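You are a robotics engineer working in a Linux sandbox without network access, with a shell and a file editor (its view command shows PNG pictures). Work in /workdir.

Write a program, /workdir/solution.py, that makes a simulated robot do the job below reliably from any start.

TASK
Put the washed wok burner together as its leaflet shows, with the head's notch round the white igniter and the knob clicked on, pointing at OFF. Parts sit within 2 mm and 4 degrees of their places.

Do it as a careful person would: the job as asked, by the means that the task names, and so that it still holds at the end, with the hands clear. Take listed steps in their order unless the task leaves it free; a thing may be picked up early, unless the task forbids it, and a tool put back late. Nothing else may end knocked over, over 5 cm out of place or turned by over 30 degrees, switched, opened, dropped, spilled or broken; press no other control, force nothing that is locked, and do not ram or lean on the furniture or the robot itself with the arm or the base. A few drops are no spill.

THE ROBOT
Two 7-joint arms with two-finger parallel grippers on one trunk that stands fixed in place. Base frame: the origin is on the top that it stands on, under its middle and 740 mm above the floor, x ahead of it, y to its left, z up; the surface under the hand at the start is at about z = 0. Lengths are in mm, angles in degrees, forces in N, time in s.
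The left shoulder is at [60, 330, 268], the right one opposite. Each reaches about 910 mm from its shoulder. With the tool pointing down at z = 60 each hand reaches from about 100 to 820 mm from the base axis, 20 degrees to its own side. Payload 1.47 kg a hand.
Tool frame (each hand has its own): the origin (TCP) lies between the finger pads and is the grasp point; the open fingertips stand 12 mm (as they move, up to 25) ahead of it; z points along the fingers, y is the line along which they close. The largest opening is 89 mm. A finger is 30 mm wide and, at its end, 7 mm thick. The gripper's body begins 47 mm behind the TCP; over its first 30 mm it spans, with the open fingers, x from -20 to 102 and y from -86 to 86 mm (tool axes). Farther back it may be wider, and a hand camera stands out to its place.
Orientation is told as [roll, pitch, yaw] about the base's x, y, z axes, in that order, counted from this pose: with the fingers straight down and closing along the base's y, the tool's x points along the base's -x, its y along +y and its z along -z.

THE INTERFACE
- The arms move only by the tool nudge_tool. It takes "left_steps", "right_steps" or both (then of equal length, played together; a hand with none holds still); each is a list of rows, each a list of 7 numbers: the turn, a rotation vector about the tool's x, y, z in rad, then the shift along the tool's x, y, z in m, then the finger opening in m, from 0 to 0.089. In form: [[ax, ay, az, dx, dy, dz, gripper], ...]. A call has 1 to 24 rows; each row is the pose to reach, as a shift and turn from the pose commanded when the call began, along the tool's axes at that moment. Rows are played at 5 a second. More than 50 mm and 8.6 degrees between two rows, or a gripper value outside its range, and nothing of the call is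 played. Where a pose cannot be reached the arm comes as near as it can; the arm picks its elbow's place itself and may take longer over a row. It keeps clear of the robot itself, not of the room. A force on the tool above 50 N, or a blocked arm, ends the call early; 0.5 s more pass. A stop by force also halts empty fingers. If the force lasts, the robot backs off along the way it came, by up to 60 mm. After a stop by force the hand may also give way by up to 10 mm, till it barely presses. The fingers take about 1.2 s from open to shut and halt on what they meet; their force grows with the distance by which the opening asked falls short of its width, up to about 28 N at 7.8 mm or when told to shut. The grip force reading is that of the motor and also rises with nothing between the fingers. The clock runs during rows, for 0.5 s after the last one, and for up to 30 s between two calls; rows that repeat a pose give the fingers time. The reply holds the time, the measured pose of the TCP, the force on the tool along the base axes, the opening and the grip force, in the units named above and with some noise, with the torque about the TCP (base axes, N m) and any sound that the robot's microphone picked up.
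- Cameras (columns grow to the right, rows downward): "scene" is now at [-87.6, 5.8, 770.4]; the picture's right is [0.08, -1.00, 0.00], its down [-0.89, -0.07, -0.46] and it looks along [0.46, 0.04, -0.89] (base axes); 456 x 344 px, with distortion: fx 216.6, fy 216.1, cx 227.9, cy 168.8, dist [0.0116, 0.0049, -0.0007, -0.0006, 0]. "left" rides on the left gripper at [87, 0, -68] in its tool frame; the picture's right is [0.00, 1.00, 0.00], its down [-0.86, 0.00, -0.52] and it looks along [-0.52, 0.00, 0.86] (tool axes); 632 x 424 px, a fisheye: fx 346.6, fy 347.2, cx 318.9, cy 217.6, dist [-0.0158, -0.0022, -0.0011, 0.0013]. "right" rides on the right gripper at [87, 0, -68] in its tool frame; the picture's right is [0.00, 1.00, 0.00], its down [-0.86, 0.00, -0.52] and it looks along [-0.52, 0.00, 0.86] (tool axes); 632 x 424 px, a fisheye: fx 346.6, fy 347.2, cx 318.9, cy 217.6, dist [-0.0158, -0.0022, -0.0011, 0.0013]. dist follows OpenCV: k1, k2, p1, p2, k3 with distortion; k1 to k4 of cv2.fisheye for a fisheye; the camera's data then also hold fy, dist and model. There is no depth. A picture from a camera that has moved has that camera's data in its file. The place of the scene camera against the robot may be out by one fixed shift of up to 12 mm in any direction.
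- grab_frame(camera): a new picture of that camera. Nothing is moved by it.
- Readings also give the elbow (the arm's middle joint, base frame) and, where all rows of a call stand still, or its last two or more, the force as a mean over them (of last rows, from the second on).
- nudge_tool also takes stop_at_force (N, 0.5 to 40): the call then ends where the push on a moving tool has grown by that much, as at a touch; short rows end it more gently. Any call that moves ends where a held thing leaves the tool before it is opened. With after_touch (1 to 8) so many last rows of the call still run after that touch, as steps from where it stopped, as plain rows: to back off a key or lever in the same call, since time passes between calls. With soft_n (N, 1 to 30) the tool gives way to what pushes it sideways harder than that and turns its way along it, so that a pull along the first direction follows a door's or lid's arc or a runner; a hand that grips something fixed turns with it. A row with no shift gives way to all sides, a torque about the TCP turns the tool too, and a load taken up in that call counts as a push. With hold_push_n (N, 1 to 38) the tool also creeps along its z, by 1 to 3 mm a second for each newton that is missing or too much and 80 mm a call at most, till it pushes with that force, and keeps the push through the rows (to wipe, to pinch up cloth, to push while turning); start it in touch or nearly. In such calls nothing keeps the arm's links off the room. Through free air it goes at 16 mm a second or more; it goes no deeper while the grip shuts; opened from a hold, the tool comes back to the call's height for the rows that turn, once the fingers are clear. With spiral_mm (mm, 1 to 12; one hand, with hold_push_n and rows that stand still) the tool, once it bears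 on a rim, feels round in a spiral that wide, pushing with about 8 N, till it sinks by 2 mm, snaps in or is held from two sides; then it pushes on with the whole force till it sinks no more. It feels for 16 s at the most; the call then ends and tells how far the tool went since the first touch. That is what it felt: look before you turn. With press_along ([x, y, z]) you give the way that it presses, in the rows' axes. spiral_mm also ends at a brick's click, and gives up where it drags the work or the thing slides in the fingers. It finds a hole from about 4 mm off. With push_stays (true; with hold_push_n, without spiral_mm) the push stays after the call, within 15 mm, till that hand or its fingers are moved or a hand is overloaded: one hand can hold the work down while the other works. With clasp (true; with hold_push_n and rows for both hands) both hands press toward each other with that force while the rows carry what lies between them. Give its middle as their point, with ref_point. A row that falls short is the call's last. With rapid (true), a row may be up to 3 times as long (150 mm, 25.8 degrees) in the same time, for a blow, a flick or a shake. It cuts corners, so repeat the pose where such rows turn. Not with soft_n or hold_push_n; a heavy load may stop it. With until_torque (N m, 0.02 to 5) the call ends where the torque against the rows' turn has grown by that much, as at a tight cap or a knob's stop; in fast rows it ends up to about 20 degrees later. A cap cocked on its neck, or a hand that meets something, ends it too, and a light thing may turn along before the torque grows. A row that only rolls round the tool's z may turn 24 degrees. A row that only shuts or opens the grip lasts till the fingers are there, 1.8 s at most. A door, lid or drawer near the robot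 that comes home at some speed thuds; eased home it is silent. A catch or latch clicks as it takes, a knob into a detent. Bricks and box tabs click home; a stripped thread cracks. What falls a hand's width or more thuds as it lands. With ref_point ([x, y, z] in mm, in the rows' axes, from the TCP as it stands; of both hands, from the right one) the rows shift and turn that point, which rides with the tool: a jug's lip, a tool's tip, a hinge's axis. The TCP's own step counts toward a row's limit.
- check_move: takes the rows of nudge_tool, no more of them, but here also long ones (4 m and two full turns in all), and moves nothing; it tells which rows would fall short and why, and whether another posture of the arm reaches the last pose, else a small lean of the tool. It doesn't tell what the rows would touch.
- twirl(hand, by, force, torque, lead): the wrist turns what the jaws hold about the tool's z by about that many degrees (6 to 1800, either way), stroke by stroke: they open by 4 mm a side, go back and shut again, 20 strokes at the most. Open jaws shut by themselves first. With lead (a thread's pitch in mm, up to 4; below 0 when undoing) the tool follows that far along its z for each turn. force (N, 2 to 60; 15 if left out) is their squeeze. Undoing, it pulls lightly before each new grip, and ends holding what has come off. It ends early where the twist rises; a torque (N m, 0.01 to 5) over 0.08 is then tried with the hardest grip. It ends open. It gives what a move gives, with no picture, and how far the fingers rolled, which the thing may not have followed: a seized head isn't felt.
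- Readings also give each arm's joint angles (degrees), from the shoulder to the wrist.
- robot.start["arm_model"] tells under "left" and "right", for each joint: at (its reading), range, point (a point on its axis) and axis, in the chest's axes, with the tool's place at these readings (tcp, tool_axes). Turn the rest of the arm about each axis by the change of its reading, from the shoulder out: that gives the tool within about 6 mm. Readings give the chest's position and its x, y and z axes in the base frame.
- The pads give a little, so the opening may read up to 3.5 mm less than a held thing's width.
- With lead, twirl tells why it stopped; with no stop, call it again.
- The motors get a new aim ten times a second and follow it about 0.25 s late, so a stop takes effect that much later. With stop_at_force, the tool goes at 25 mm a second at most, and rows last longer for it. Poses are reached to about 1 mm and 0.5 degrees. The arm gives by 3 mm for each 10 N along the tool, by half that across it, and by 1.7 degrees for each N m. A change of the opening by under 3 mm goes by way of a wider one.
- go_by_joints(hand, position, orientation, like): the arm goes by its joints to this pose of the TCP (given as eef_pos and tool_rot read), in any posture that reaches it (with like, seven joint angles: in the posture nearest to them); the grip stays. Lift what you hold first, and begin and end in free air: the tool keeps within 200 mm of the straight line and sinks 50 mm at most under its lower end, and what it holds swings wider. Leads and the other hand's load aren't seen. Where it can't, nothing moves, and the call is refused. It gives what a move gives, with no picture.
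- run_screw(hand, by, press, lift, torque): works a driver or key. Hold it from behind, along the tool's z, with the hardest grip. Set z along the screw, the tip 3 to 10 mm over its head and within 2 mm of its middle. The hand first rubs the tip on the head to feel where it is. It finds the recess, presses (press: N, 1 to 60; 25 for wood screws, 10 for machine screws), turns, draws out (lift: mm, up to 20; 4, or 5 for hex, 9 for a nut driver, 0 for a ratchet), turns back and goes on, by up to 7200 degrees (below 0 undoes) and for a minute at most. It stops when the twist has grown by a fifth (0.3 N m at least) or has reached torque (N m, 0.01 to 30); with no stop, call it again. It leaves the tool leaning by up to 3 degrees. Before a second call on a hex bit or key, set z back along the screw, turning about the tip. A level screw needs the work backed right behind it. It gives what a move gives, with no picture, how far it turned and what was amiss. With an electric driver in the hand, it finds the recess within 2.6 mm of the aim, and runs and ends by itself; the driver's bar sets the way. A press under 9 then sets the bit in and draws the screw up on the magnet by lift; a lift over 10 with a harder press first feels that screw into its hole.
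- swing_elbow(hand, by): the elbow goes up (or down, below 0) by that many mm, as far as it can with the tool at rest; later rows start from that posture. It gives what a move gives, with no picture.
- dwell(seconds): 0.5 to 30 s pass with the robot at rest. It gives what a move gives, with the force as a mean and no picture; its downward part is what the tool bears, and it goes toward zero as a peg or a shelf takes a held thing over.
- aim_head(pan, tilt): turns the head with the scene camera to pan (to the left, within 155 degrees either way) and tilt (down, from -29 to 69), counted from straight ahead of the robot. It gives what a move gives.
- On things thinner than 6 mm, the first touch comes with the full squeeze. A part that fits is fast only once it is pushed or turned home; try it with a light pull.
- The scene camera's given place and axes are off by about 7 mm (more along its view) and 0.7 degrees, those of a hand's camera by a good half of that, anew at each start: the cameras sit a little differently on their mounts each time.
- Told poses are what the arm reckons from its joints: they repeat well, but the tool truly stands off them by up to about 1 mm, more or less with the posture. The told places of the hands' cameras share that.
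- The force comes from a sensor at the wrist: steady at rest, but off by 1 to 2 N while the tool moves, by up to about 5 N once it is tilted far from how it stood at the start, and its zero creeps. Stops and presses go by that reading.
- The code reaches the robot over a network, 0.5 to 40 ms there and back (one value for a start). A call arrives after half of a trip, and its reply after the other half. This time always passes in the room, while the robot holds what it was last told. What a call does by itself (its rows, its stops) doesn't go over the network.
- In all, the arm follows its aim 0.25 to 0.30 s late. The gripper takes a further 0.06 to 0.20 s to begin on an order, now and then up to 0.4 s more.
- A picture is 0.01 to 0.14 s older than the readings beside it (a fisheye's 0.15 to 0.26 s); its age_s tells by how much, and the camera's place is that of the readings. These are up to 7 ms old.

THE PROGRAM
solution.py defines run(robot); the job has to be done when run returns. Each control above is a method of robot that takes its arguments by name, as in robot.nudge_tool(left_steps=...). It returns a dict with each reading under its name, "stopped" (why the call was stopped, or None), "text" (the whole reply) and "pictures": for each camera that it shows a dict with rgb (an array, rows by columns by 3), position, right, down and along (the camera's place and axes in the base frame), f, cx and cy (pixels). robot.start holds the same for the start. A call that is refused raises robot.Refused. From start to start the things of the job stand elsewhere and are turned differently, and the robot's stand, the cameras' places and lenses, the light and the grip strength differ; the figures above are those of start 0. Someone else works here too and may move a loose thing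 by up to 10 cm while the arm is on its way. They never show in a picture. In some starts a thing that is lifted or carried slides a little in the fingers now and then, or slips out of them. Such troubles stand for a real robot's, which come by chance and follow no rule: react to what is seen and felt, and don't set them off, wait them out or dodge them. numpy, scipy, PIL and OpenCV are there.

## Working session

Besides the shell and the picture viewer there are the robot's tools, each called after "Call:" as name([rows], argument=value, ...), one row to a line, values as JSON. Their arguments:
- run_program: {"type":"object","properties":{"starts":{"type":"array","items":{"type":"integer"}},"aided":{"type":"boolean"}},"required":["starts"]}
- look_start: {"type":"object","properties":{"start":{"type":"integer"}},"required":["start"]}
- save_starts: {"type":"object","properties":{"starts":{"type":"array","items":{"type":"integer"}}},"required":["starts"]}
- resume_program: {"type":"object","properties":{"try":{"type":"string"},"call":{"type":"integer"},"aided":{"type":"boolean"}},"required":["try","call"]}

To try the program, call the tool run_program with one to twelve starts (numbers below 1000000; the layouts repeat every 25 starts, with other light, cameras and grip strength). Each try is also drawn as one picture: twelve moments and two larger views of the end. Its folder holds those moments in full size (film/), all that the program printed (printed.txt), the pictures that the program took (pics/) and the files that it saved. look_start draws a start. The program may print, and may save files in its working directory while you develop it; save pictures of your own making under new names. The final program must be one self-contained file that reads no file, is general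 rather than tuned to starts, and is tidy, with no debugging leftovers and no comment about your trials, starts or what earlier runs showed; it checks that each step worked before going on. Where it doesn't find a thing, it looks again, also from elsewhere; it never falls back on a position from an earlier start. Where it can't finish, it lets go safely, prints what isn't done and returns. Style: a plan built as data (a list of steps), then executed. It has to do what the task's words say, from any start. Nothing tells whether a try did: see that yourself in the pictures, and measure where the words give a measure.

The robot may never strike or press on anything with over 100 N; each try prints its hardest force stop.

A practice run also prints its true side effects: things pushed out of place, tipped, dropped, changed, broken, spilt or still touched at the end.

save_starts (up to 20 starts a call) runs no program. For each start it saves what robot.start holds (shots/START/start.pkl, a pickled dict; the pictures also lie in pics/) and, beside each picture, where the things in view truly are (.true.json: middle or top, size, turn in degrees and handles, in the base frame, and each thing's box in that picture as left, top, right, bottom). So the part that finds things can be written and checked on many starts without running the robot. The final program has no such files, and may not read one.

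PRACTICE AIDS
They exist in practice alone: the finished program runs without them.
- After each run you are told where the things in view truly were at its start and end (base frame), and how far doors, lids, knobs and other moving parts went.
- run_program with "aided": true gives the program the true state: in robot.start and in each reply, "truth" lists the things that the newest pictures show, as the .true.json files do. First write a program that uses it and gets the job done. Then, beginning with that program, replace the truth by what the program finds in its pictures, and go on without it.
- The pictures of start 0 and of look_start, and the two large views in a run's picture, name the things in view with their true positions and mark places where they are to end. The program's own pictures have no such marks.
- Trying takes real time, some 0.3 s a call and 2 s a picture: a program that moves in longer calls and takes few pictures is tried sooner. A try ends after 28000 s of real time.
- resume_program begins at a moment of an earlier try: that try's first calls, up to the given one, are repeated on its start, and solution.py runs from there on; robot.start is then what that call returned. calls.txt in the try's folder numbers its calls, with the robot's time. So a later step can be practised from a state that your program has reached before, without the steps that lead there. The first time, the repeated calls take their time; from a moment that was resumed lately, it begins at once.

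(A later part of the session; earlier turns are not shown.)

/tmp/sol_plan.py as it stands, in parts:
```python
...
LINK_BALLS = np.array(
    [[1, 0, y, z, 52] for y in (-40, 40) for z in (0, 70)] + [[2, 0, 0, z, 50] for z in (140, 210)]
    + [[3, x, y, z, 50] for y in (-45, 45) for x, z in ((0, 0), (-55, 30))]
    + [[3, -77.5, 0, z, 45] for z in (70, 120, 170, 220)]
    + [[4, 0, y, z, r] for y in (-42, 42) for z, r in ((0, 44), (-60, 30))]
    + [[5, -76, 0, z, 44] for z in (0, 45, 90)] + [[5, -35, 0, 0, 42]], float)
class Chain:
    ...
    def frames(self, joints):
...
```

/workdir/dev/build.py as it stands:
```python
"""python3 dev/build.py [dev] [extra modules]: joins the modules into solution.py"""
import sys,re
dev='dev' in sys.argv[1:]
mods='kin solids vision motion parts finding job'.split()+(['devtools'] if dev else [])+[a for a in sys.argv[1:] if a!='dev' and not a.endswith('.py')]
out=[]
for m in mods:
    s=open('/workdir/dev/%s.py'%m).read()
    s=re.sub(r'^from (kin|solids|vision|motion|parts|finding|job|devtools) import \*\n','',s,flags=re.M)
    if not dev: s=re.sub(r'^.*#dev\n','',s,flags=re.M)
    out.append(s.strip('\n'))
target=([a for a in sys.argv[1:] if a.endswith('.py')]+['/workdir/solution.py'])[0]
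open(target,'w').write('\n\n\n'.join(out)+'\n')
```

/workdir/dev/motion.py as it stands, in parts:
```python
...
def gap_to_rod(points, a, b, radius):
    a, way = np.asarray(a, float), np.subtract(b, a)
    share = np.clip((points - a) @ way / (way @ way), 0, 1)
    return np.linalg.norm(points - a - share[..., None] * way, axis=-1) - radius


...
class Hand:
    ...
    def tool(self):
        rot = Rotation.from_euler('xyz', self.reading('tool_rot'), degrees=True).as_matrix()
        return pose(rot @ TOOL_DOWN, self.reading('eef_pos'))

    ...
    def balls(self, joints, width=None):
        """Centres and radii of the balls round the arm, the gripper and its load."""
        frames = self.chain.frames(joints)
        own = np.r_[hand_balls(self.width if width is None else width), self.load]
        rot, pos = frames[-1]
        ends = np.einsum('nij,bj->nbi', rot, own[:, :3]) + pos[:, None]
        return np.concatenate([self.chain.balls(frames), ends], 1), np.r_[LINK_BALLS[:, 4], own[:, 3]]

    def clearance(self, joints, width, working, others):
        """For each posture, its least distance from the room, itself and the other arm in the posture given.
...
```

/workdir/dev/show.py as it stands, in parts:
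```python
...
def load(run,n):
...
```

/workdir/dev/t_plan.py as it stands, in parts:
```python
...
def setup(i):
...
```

```bash
cd /workdir; cat runs/013_start0/printed.txt | cut -c1-230 | tail -60; echo ------; cat runs/013_start17/printed.txt | cut -c1-230 | tail -70; cat dev/t_plan.py dev/show.py dev/restore.py
```

```text
[71 p18]   choose right cost 0.3 hold cost 0.0 up 0 yaw 135 tilt 0
[74 p18]   down short 0.0 [-0.05  0.2  -0.01 -0.08  0.23  0.  ]
[75 p18]   gripped 3.6 4.3
[79 p19]   held 0.58 change [-0.24  0.1  -0.11 -0.9   1.22 -0.  ] at [ 425.7 -279.6  105.1] t1.6 y-0.1 | ERR [-0.1  0.5  1.6] yaw 0.0 true tilt 1
[83 p20]   held 0.68 change [ 0.94 -0.9  -0.65  0.22 -0.68  0.  ] at [349.9  42.4  74. ] t0.6 y104.9 | ERR [-0.   1.4  0.5] yaw 0.0 true tilt 1
[83 p20]   burner [0.56] [-0.16 -0.14 -0.4  -0.11  0.1   0.07] []
[84 p20]   entry [-0.14  0.31 -0.    0.05  0.08  0.17]
[85 p20]   felt [0.85 1.36 0.09 0.  ]
[87 p21]   held 0.68 change [-0.15 -0.19  0.6  -0.26  0.06  0.  ] at [349.2  41.1  56.6] t0.1 y104.9 | ERR [0.2 1.1 1.1] yaw 0.0 true tilt 0
[87 p21]   burner [0.63] [ 0.17 -0.26  0.03  0.04  0.14  0.03] []
[87 p21]   lowered drop 0 True seen [0.13 1.44 0.3  0.  ] [-0.3 -0.5  0.5]
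[93 p22]   burner [0.64] [-0.09 -0.32 -0.5   0.04  0.16 -0.02] []
[93 p22]   check 1 0.84 [0.2  0.84 0.08 0.  ] at [349.   41.4  56. ] t0.1 y104.9 | ERR [-0.   1.4  0.5] yaw 0.0 true tilt 0
done: put on the drip pan
[93 p22] == burner head 93 141.7
[93 p22]   choose right cost 4.6 hold cost 0.0 up 0 yaw 147 tilt 0
[96 p23]   recognise burner head 1 0.69 at [ 107.2 -113.     0.2] t0.2 y-19.3 | ERR [0.3 2.  0.2] yaw -3.3 true tilt 0
[96 p23]   choose right cost 4.8 hold cost 0.0 up 0 yaw 152 tilt 0
[99 p24]   recognise burner head 2 0.72 at [ 107.3 -113.3    0.3] t0.1 y-15.7 | ERR [0.3 1.7 0.3] yaw 0.3 true tilt 0
[99 p24]   choose right cost 4.8 hold cost 0.0 up 0 yaw 155 tilt 0
[102 p24]   down short -0.3 [ 0.14  0.08  0.3  -0.23 -0.08  0.24]
[103 p24]   gripped 19.6 20
[107 p25]   held 0.6 change [-0.26  0.95 -0.11  0.02  0.15  0.44] at [ 107.2 -112.6  104.2] t0.2 y-15.2 | ERR [0.3 1.4 0.2] yaw -0.2 true tilt 0
[112 p26]   held 0.74 change [ 0.15 -2.77 -0.05 -0.36 -0.03  0.14] at [348.5  44.1  86.3] t0.5 y-180.0 | ERR [0.6 1.  0.3] yaw 0.0 true tilt 0
[112 p26]   burner [0.76 0.58] [ 0.22  0.27 -0.18  0.16 -0.09  0.01] [[-0.2, 0.1]]
[113 p26]   entry [-0.09 -0.11  0.21  0.21  0.04 -0.01]
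[114 p26]   felt [0.23 0.39 0.25 0.01]
[116 p27]   held 0.69 change [ 0.12  0.15 -0.1  -0.   -0.01  0.  ] at [349.5  41.4  55.1] t0.0 y-180.0 | ERR [0.5 1.4 0.1] yaw 0.0 true tilt 0
[116 p27]   burner [0.8  0.54] [ 0.23  0.05 -0.05  0.15 -0.2  -0.  ] [[-0.2, 0.2]]
[116 p27]   lowered drop 0 True seen [0.21 0.07 0.21 0.03] [-0.1 -0.3 -0.1]
[122 p28]   burner [0.73 0.64] [ 0.22  0.09  0.04  0.17 -0.21  0.02] [[-0.2, 0.3]]
[122 p28]   check 1 0.78 [0.21 0.18 0.21 0.01] at [349.2  41.4  55.3] t0.3 y180.0 | ERR [0.3 1.4 0.3] yaw -0.0 true tilt 0
[126 p29]   burner [0.81 0.68] [ 0.31 -0.09  0.79  0.04 -0.07  0.04] [[-0.3, 0.4]]
[126 p29]   check 2 0.59 [ 0.39 -0.05  0.12  0.08] at [349.5  41.3  55.1] t0.2 y179.9 | ERR [0.5 1.4 0.1] yaw -0.1 true tilt 0
done: put on the burner head
[126 p29] == brass flame ring 126 189.7
[126 p29]   choose left cost 5.9 hold cost 0.0 up 0 yaw -150 tilt 7
brass flame ring: the left arm does not reach
[128 p29] == brass flame ring 128 194.3
[128 p29]   choose left cost 5.3 hold cost 0.0 up 0 yaw -150 tilt 7
brass flame ring: the left arm does not reach
[128 p29] == brass flame ring 128 194.3
[128 p29]   choose left cost 5.3 hold cost 0.0 up 0 yaw -150 tilt 7
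brass flame ring: the left arm does not reach
[128 p29] == brass flame ring 128 194.3
[128 p29]   choose left cost 5.3 hold cost 0.0 up 0 yaw -150 tilt 7
brass flame ring: the left arm does not reach
[128 p29] == brass flame ring 128 194.3
[128 p29]   choose left cost 5.3 hold cost 0.0 up 0 yaw -150 tilt 7
brass flame ring: the left arm does not reach
[128 p29] == brass flame ring 128 194.3
[128 p29]   choose left cost 5.3 hold cost 0.0 up 0 yaw -150 tilt 7
brass flame ring: the left arm does not reach
[128 p29] == brass flame ring 128 194.3
[128 p29]   choose left cost 5.3 hold cost 0.0 up 0 yaw -150 tilt 7
brass flame ring: the left arm does not reach
[128 p29] == brass flame ring 128 194.3
[128 p29]   choose left cost 5.3 hold cost 0.0 up 0 yaw -150 tilt 7
brass flame ring: the left arm does not reach
Stopped, as the brass flame ring does not go on. Not done: put on the brass flame ring; put on the black ring cover; put on the brass flame crown; put on the black burner cap; put on the square grate; put on the wok ring; put on t
------
[114 p27]   check 2 0.51 [ 0.57 -0.37  0.26  0.02] at [318.3  31.4  54.6] t0.4 y179.6 | ERR [ 1.2  1.3 -0.4] yaw -0.4 true tilt 0
done: put on the burner head
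[114 p27] == brass flame ring 114 168.0
[114 p27]   choose left cost 5.2 hold cost 0.0 up 0 yaw 150 tilt 0
[117 p28]   recognise brass flame ring 1 0.85 at [329.3 368.5   8.4] t0.2 y-0.0 | ERR [ 0.3  0.5 -1.1] yaw 0.0 true tilt 0
[117 p28]   choose left cost 5.2 hold cost 0.0 up 0 yaw 150 tilt 0
[120 p29]   recognise brass flame ring 2 0.82 at [329.2 369.    8.5] t0.2 y-0.0 | ERR [ 0.2  1.  -1. ] yaw 0.0 true tilt 0
[120 p29]   choose left cost 5.2 hold cost 0.0 up 0 yaw 150 tilt 0
[123 p29]   down short 0.2 [-0.18 -0.66 -0.22  0.02  0.26 -0.1 ]
[124 p29]   gripped 10.8 11.1
[128 p30]   held 0.77 change [ 0.09  0.72  0.84  0.71 -0.02  0.  ] at [329.3 369.4 106.4] t1.1 y-0.0 | ERR [ 0.4  0.3 -0.1] yaw 0.0 true tilt 0
[132 p31]   held 0.76 change [ 0.04  0.18 -0.28 -0.07  0.07  0.  ] at [317.9  31.6  96.8] t0.1 y14.7 | ERR [-0.1  0.6  0.3] yaw 0.0 true tilt 1
[132 p31]   burner [0.58 0.7  0.33] [-0.06 -0.55  0.27 -0.12 -0.02 -0.08] [[0.0, 0.8], [0.9, 0.3]]
[133 p31]   entry [-0.36  0.39  0.29 -0.02 -0.19 -0.15]
[134 p31]   felt [0.18 3.8  0.23 0.  ]
[136 p32]   held 0.63 change [ 0.13 -0.19  0.33 -0.07 -0.08 -0.  ] at [318.   30.9  81.5] t0.1 y14.7 | ERR [ 0.  -0.1  0. ] yaw 0.0 true tilt 1
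[136 p32]   burner [0.59 0.7  0.25] [-0.32 -0.68  0.68 -0.06  0.03 -0.1 ] [[0.1, 0.8], [1.0, 0.3]]
[136 p32]   lowered drop 4 False seen [0.17 3.92 0.19 0.  ] [ 0.3  0.2 -1.7]
[142 p33]   burner [0.65 0.81 0.4 ] [-0.18 -0.47  0.41 -0.12  0.02 -0.05] [[0.1, 0.8], [1.2, 0.1]]
[142 p33]   check 1 0.73 [ 0.55 -0.05  0.54  0.  ] at [318.7  31.8  76.9] t0.7 y14.7 | ERR [ 0.6  0.8 -0.6] yaw 0.0 true tilt 0
done: put on the brass flame ring
[142 p33] == black ring cover 142 202.5
[142 p33]   choose right cost 9.3 hold cost 0.0 up 0 yaw -120 tilt 7
[144 p33] REFUSED go_by_joints it found no way there; nothing moved [-29. -78.   3. 174.  10.  90.  51.]
[145 p33] REFUSED go_by_joints it found no way there; nothing moved [-22. -81.  14. 170.  14.  90.  51.]
[147 p33] REFUSED go_by_joints it found no way there; nothing moved [-29. -78.   3. 174.  10.  90.  51.]
black ring cover: the left arm finds no way
[147 p33] == black ring cover 147 206.3
[147 p33]   choose right cost 9.1 hold cost 0.0 up 0 yaw -120 tilt 7
[148 p33] REFUSED go_by_joints it found no way there; nothing moved [-29. -78.   3. 174.  10.  90.  51.]
[150 p33] REFUSED go_by_joints it found no way there; nothing moved [-29. -78.   3. 174.  10.  90.  51.]
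[152 p33] REFUSED go_by_joints it found no way there; nothing moved [-29. -78.   3. 174.  10.  90.  51.]
black ring cover: the left arm finds no way
[152 p33] == black ring cover 152 209.4
[152 p33]   choose right cost 9.1 hold cost 0.0 up 0 yaw -120 tilt 7
[153 p33] REFUSED go_by_joints it found no way there; nothing moved [-29. -78.   3. 174.  10.  90.  51.]
[155 p33] REFUSED go_by_joints it found no way there; nothing moved [-29. -78.   3. 174.  10.  90.  51.]
[157 p33] REFUSED go_by_joints it found no way there; nothing moved [-29. -78.   3. 174.  10.  90.  51.]
black ring cover: the left arm finds no way
[157 p33] == black ring cover 157 211.9
[157 p33]   choose right cost 9.1 hold cost 0.0 up 0 yaw -120 tilt 7
[158 p33] REFUSED go_by_joints it found no way there; nothing moved [-29. -78.   3. 174.  10.  90.  51.]
[160 p33] REFUSED go_by_joints it found no way there; nothing moved [-29. -78.   3. 174.  10.  90.  51.]
[162 p33] REFUSED go_by_joints it found no way there; nothing moved [-29. -78.   3. 174.  10.  90.  51.]
black ring cover: the left arm finds no way
[162 p33] == black ring cover 162 214.4
[162 p33]   choose right cost 9.1 hold cost 0.0 up 0 yaw -120 tilt 7
[163 p33] REFUSED go_by_joints it found no way there; nothing moved [-29. -78.   3. 174.  10.  90.  51.]
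[165 p33] REFUSED go_by_joints it found no way there; nothing moved [-29. -78.   3. 174.  10.  90.  51.]
[167 p33] REFUSED go_by_joints it found no way there; nothing moved [-29. -78.   3. 174.  10.  90.  51.]
black ring cover: the left arm finds no way
[167 p33] == black ring cover 167 216.9
[167 p33]   choose right cost 9.1 hold cost 0.0 up 0 yaw -120 tilt 7
[168 p33] REFUSED go_by_joints it found no way there; nothing moved [-29. -78.   3. 174.  10.  90.  51.]
[170 p33] REFUSED go_by_joints it found no way there; nothing moved [-29. -78.   3. 174.  10.  90.  51.]
[172 p33] REFUSED go_by_joints it found no way there; nothing moved [-29. -78.   3. 174.  10.  90.  51.]
black ring cover: the left arm finds no way
[172 p33] == black ring cover 172 219.5
[172 p33]   choose right cost 9.1 hold cost 0.0 up 0 yaw -120 tilt 7
[173 p33] REFUSED go_by_joints it found no way there; nothing moved [-29. -78.   3. 174.  10.  90.  51.]
[175 p33] REFUSED go_by_joints it found no way there; nothing moved [-29. -78.   3. 174.  10.  90.  51.]
[177 p33] REFUSED go_by_joints it found no way there; nothing moved [-29. -78.   3. 174.  10.  90.  51.]
black ring cover: the left arm finds no way
[177 p33] == black ring cover 177 222.1
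[177 p33]   choose right cost 9.1 hold cost 0.0 up 0 yaw -120 tilt 7
[178 p33] REFUSED go_by_joints it found no way there; nothing moved [-29. -78.   3. 174.  10.  90.  51.]
[180 p33] REFUSED go_by_joints it found no way there; nothing moved [-29. -78.   3. 174.  10.  90.  51.]
[182 p33] REFUSED go_by_joints it found no way there; nothing moved [-29. -78.   3. 174.  10.  90.  51.]
black ring cover: the left arm finds no way
Stopped, as the black ring cover does not go on. Not done: put on the black ring cover; put on the brass flame crown; put on the black burner cap; put on the square grate; put on the wok ring; put on the gas knob; take the hands a
"""offline: the planner on the true layouts"""
import sys,os,json,pickle,time
os.system('python3 /workdir/dev/build.py dev /tmp/sol_plan.py'); sys.path.insert(0,'/tmp')
import sol_plan as S
from sol_plan import *
S.LOG=lambda *a:None
class Fake:
    Refused=RuntimeError
    def __init__(s,i):
        s.start=pickle.load(open(f'/workdir/shots/{i}/start.pkl','rb')); s.T={}
        for c in ('scene','left','right'):
            for t in json.load(open(f'/workdir/shots/{i}/pics/000_{c}.true.json'))['things']: s.T[t['name']]=t
def setup(i):
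    r=Fake(i); job=Job(r); T=r.T; b=T['wok burner body']
    job.body=shift(*b['centre'][:2],55)@turn(2,b['yaw']+90)@shift(18); job.update_room()
    job.room.left_wall=b['centre'][1]+590; job.room.tall['leaflet']=wedge(T['wok burner leaflet']['centre'][0]-99,b['centre'][1])
    for f in FITTINGS:
        p=f.part; t=T.get(S._NAMES[p.name])
        if t is None: continue
        fr=shift(*t['centre'][:2],t['centre'][2]-t['size'][2]/2)@turn(2,t['yaw']+{HEAD:-90,KNOB:90}.get(p,0))
        if t['tilt']>1:
            bd=T.get('grate board' if t['centre'][1]>b['centre'][1] else 'burner board')
            d=np.subtract(t['centre'][:2],bd['centre'][:2]) if bd else np.array([-1,0.]); k=np.argmax(abs(d)/(172,160)); ax=np.zeros(3); ax[1-k]=np.sign(d[k])*(1 if k==0 else -1)
            R=Rotation.from_rotvec(ax*np.radians(t['tilt'])).as_matrix(); fr=shift(*t['centre'])@pose(R)@shift(z=-t['size'][2]/2)@pose(fr[:3,:3])
        job.loose[p]=Thing(p.shape,fr)
    return job
if __name__=='__main__':
  for i in map(int,sys.argv[1:]):
    job=setup(i); out=[]
    for f in FITTINGS:
        p=f.part
        if p not in job.loose: out.append(p.name+' unknown'); job.fitted[p]=f.seat; continue
        t=time.time()
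        try:
            hand,hold,tool=job.choose(f,[]); q,s=hand.best_posture(tool,hold.width+hold.slack,True); c,a,d=job.seating(f,hand,hold.grip,hold.width)
            own='right' if job.loose[p].frame[1,3]<0 else 'left'
            out.append('%s:%s%s c%.0f s%.1f seat%.1f d%d %.1fs'%(p.name.split()[-1],hand.side[0],'' if hand.side==own else '(FAR)',hold.cost,s,c,d,time.time()-t))
        except Trouble as e: out.append('%s NONE %.1fs'%(p.name,time.time()-t))
        job.loose.pop(p); job.fitted[p]=f.seat; job.update_room()
    print(i,' | '.join(out),flush=True)
"""python3 dev/show.py run n n n ... : pictures of a try with the model's edges (green: fitted parts, cyan: held, yellow: loose)"""
import sys,os,pickle
os.system('python3 /workdir/dev/build.py dev /tmp/sol_show.py'); sys.path.insert(0,'/tmp')
import sol_show as S
from sol_show import *
P={f.part.name:f.part for f in FITTINGS}
def load(run,n):
    r=pickle.load(open(f'/workdir/runs/{run}/p{int(n):03d}.pkl','rb')); st=r['state']; side=list(r['pictures'])[0]
    v=View(r['pictures'][side],st['mount']); v.side=side; v.st=st; v.reply=r['reply']; v.truth={t['name']:t for t in r.get('truth') or [] if 'size' in t}
    v.tool=pose(Rotation.from_euler('xyz',v.reply[side+'_tool_rot'],degrees=True).as_matrix()@TOOL_DOWN,v.reply[side+'_eef_pos'])
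    v.hand=[Thing(hand_shape(v.reply[side+'_grip_width']),v.tool)]; v.raw=r['pictures'][side]['rgb']; v.n=n
    v.assembly=[Thing(BODY.shape,st['body'])]+[Thing(P[k].shape,st['body']@f) for k,f in st['fitted'].items()]
    v.loose={P[k]:Thing(P[k].shape,f) for k,f in st['loose'].items()}
    v.part=P.get(st['part']); v.held=v.part and Thing(v.part.shape,v.tool@st['held'])
    return v
def draw(v,groups,scenery=None,sc=1.0):
    im=(255*(v.raw[...,::-1]/255)**0.75).astype(np.uint8); im=cv2.resize(im,None,fx=sc,fy=sc,interpolation=cv2.INTER_CUBIC)
    every=scenery or [t for ts,_ in groups for t in ts]
    for ts,col in groups:
        for t in ts:
            e=Edges(v,t,every)
            for p in np.round((v.project(apply(t.frame,e.local))+.5)*sc-.5).astype(int):
                if 0<=p[1]<im.shape[0] and 0<=p[0]<im.shape[1]: im[p[1],p[0]]=col
    im=np.ascontiguousarray(im[::-1,::-1]); cv2.putText(im,str(v.n),(5,18),0,0.6,(0,255,255),1); return im
def tile(ims,cols=3,out='/tmp/m.png'):
    while len(ims)%cols: ims.append(ims[0]*0)
    cv2.imwrite(out,np.vstack([np.hstack(ims[i:i+cols]) for i in range(0,len(ims),cols)]))
if __name__=='__main__':
    a=[x for x in sys.argv[2:] if x.isdigit()]; ims=[]
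    for n in a:
        v=load(sys.argv[1],n)
        ims.append(draw(v,[] if 'raw' in sys.argv else [(v.assembly,(0,255,0)),([v.held] if v.part else [],(255,255,0)),(list(v.loose.values()),(0,255,255))]))
    tile(ims,min(3,len(ims)))
def restore(robot, path):
    job = Job(robot); DEV(job)
    st = _pickle.load(open(path, 'rb'))['state']; P = {f.part.name: f.part for f in FITTINGS}
    job.body = st['body']; job.fitted = {P[n]: f for n, f in st['fitted'].items()}
    job.loose = {P[n]: Thing(P[n].shape, f) for n, f in st['loose'].items()}
    job.room.left_wall = st['wall']; job.room.tall['leaflet'] = wedge(*st['leaflet'][:2, 3]); job.update_room()
    for side, hand in job.hands.items():
        hand.mount = st['mounts'][side]; hand.parked = abs(hand.joints - hand.rest).max() < 15
        hand.order = OPEN if hand.width > 85 else 0
        if st['part'] and hand.order == 0: hand.take(P[st['part']], st['held'])
    job.rig.calls = st['call']
    return job
```

```bash
cd /workdir; ls runs/013_start17 | head -20; sed -n 138,150p runs/013_start17/calls.txt | cut -c1-400; grep -h REFUSED runs/*/printed.txt | sed 's/^\[[^]]*\] //' | sort | uniq -c; du -sh runs; df -h /workdir | tail -1
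```

```text
calls.txt
film
film.png
p001.pkl
p002.pkl
p003.pkl
p004.pkl
p005.pkl
p006.pkl
p007.pkl
p008.pkl
p009.pkl
p010.pkl
p011.pkl
p012.pkl
p013.pkl
p014.pkl
p015.pkl
p016.pkl
p017.pkl
138 198.8 s nudge_tool
139 199.6 s nudge_tool
140 201.5 s nudge_tool
141 202.5 s dwell
142 202.5 s grab_frame
143 204.9 s go_by_joints
144 206.3 s go_by_joints
145 208.6 s go_by_joints
146 209.4 s go_by_joints
147 211.0 s go_by_joints
148 211.9 s go_by_joints
149 213.6 s go_by_joints
150 214.4 s go_by_joints
      1 REFUSED go_by_joints it found no way there; nothing moved [-22. -81.  14. 170.  14.  90.  51.]
     23 REFUSED go_by_joints it found no way there; nothing moved [-29. -78.   3. 174.  10.  90.  51.]
551M	runs
/dev/vda        252G  2.0G   80G   3% /
```

```bash
cd /workdir; cat > /tmp/post.py <<'E'
import sys,glob,pickle
sys.path.insert(0,'/workdir/dev')
from t_plan import *
job=setup(17); h=job.hands['left']
print('range',h.chain.low,h.chain.high, job.hands['right'].chain.low, job.hands['right'].chain.high)
print('rest',h.rest, job.hands['right'].rest)
for q in ([-29,-78,3,174,10,90,51],[-22,-81,14,170,14,90,51]):
    q=np.array(q,float); fr=h.chain.frames(q)
    print([ (f[1][0]-h.chain.shoulder).round() for f in fr], h.chain.tool(q).round(2), h.clearance(q[None],89,False,None))
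rows=[]
for f in sorted(glob.glob('/workdir/runs/01[03]_*/p*.pkl')):
    r=pickle.load(open(f,'rb'))
    for s in ('left','right'):
        rows.append((s,tuple(np.round(r['reply'][s+'_joint angles'])))) if 'reply' in r else None
rows=sorted(set(rows),key=lambda e:-e[1][3])
for s,q in rows[:25]:
    hh=job.hands[s]; fr=hh.chain.frames(np.array(q)); print(s,np.array(q),(fr[5][1][0]-hh.chain.shoulder).round(), (fr[-1][1][0]-hh.chain.shoulder).round())
E
python3 /tmp/post.py
```

```text
range [-175. -116. -175.   -3. -175.  -95. -175.] [175. 118. 175. 181. 175. 178. 175.] [-175. -116. -175.   -3. -175.  -95. -175.] [175. 118. 175. 181. 175. 178. 175.]
rest [ -2.3  -32.39   1.29 105.94   0.72 106.44  -1.  ] [  2.3  -32.39  -1.29 105.94  -0.72 106.44   1.  ]
[array([0., 0., 0.]), array([0., 0., 0.]), array([0., 0., 0.]), array([-240., -136.,  112.]), array([ 68.,  28., 153.]), array([ 68.,  28., 153.]), array([131.,  49.,  50.]), array([126.,  25., -98.])] [[  0.17   0.98  -0.03 186.39]
 [  0.97  -0.17  -0.16 355.22]
 [ -0.16  -0.    -0.99 169.68]
 [  0.     0.     0.     1.  ]] [12.53]
[array([0., 0., 0.]), array([0., 0., 0.]), array([0., 0., 0.]), array([-256., -117.,   96.]), array([ 72., -20., 176.]), array([ 72., -20., 176.]), array([145.,   5.,  80.]), array([147.,   6., -70.])] [[  0.33   0.94   0.01 206.53]
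 [  0.94  -0.33   0.   335.68]
 [  0.01   0.01  -1.   197.69]
 [  0.     0.     0.     1.  ]] [19.84]
left [-45. -75.   8. 176.  13.  86.  35.] [ 73.  42. 136.] [ 120.   59. -117.]
left [-37. -67.   3. 175.  12.  74.  71.] [ 85.  54. 130.] [ 160.   67. -116.]
right [ 70. -46.   9. 174.   9.  52. 100.] [ 24. 142.  90.] [  47.  215. -157.]
left [  4. -40.   0. 171.   0.  49. -41.] [161. -11.  92.] [ 237.  -17. -155.]
right [ 40. -49.   3. 171.  13.  58.  91.] [105. 100. 116.] [ 144.  174. -129.]
left [-37. -40.  -4. 170.   6.  58. -88.] [123. 109.  97.] [ 173.  113. -156.]
left [-27. -53.   1. 169.   1.  72.  -1.] [126.  60. 138.] [ 162.   78. -117.]
right [ 70. -51.   8. 169.   7.  62.  96.] [ 24. 144. 131.] [  47.  215. -116.]
left [  4. -43.  -0. 168.  -0.  55. -41.] [163. -11. 117.] [ 239.  -17. -130.]
left [-36. -46.  -3. 168.   6.  65. -86.] [121. 101. 125.] [ 175.  106. -127.]
left [-46. -74.   6. 167.  11.  94.  36.] [ 70.  42. 190.] [118.  57. -64.]
right [-40. -31.   2. 165.   1.  46.   9.] [ 154. -119.   96.] [ 212. -168. -151.]
left [  1. -30.  -4. 165.   4.  52.  31.] [196.  12.  92.] [ 242.   -6. -161.]
left [-52. -30.   1. 165.   0.  46. -96.] [124. 152.  93.] [ 167.  209. -155.]
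left [-48. -33.  -3. 163.  -4.  59. -13.] [123. 154. 113.] [ 142.  185. -142.]
left [-19. -89.   1. 163.   1.  97.  -2.] [ 16.   1. 226.] [124.  38.  -5.]
left [-52. -34.   1. 163.   0.  51. -96.] [123. 151. 117.] [ 169.  212. -130.]
right [ 73. -38.  -1. 163.   4.  63.  24.] [ 58. 177. 130.] [  56.  221. -124.]
right [-39. -37.   1. 162.   1.  55.  10.] [ 151. -117.  133.] [ 210. -164. -114.]
right [ 31. -25.   3. 162.   2.  44. -27.] [177. 120.  90.] [ 237.  159. -158.]
left [-56. -25.   2. 161.   1.  44. -85.] [128. 176.  95.] [ 172.  238. -152.]
right [ 31. -29.   4. 160.   2.  48. -27.] [174. 124. 115.] [ 242.  166. -130.]
left [-56. -28.   2. 160.   1.  48. -85.] [127. 174. 112.] [ 170.  236. -135.]
right [ 22. -24.   2. 160.   1.  43. -67.] [203.  91.  96.] [ 277.  122. -149.]
left [-15. -23.   1. 160.   0.  44. -45.] [218.  54.  93.] [ 287.   73. -156.]
```

```bash
cd /workdir; cat > /tmp/post.py <<'E'
import sys,glob,pickle
sys.path.insert(0,'/workdir/dev')
from t_plan import *
job=setup(17)
def selfgap(h,q,w):
    c,r=h.balls(np.array(q,float)[None],w); c=c[0]
    links = np.r_[LINK_BALLS[:, 0], np.full(len(r) - len(LINK_BALLS), 7)]
    col=(gap_to_rod(c,h.chain.shoulder*(1,1,0),h.chain.shoulder,45)-r)[links>3].min()
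    out=[]
    for li in (1,2):
        for lo in (4,5,7):
            d=np.linalg.norm(c[links==lo][:,None]-c[links==li][None],axis=-1)-r[links==lo][:,None]-r[links==li][None]
            out.append(d.min())
    return 'col %.0f'%col, np.round(out)
for q in ([-29,-78,3,174,10,90,51],[-22,-81,14,170,14,90,51]):
    print('REF',q,selfgap(job.hands['left'],q,89))
rows=[]
for f in sorted(glob.glob('/workdir/runs/01[03]_*/p*.pkl')):
    r=pickle.load(open(f,'rb'))
    for s in ('left','right'):
        rows.append((s,tuple(np.round(r['reply'][s+'_joint angles'])),round(r['reply'][s+'_grip_width']))) if 'reply' in r else None
rows=sorted(set(rows),key=lambda e:min(selfgap(job.hands[e[0]],e[1],89)[1]))
for s,q,w in rows[:16]:
    print(s,np.array(q),w,selfgap(job.hands[s],q,89))
E
python3 /tmp/post.py
```

```text
REF [-29, -78, 3, 174, 10, 90, 51] ('col 13', array([ 69.,  56.,  22., 118., 181., 156.]))
REF [-22, -81, 14, 170, 14, 90, 51] ('col 22', array([ 93.,  66.,  25., 127., 191., 159.]))
left [-46. -74.   6. 167.  11.  94.  36.] 89 ('col 30', array([107.,  74.,  24., 136., 190., 163.]))
left [-45. -75.   8. 176.  13.  86.  35.] 89 ('col 32', array([ 60.,  55.,  37., 112., 177., 175.]))
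left [-19. -89.   1. 163.   1.  97.  -2.] 89 ('col 59', array([129.,  90.,  49., 153., 192., 178.]))
left [-37. -67.   3. 175.  12.  74.  71.] 89 ('col 42', array([ 63.,  83.,  54., 115., 183., 192.]))
right [ 70. -46.   9. 174.   9.  52. 100.] 89 ('col 80', array([ 74., 105., 104., 119., 187., 232.]))
right [ 40. -49.   3. 171.  13.  58.  91.] 89 ('col 92', array([ 83., 122., 100., 125., 194., 228.]))
left [-36. -46.  -3. 168.   6.  65. -86.] 17 ('col 80', array([ 99., 130.,  87., 136., 202., 220.]))
left [-37. -40.  -4. 170.   6.  58. -88.] 89 ('col 83', array([ 88., 126., 104., 131., 197., 229.]))
left [  4. -40.   0. 171.   0.  49. -41.] 89 ('col 101', array([ 90., 126., 132., 132., 195., 250.]))
right [ 70. -51.   8. 169.   7.  62.  96.] 20 ('col 90', array([ 99., 127.,  92., 133., 199., 224.]))
left [-27. -53.   1. 169.   1.  72.  -1.] 89 ('col 109', array([100., 113., 103., 136., 198., 230.]))
left [  4. -43.  -0. 168.  -0.  55. -41.] 43 ('col 117', array([105., 140., 132., 140., 202., 247.]))
left [  1. -30.  -4. 165.   4.  52.  31.] 89 ('col 129', array([115., 153., 152., 146., 210., 261.]))
right [-40. -31.   2. 165.   1.  46.   9.] 89 ('col 131', array([120., 156., 177., 147., 210., 279.]))
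left [-52. -30.   1. 165.   0.  46. -96.] 88 ('col 132', array([120., 157., 156., 148., 210., 259.]))
right [ 73. -38.  -1. 163.   4.  63.  24.] 89 ('col 139', array([125., 158., 140., 151., 215., 249.]))
```

```bash
cd /workdir; python3 dev/show.py 013_start1 35 39 40 41 42 43
```

```text
(no output)
```

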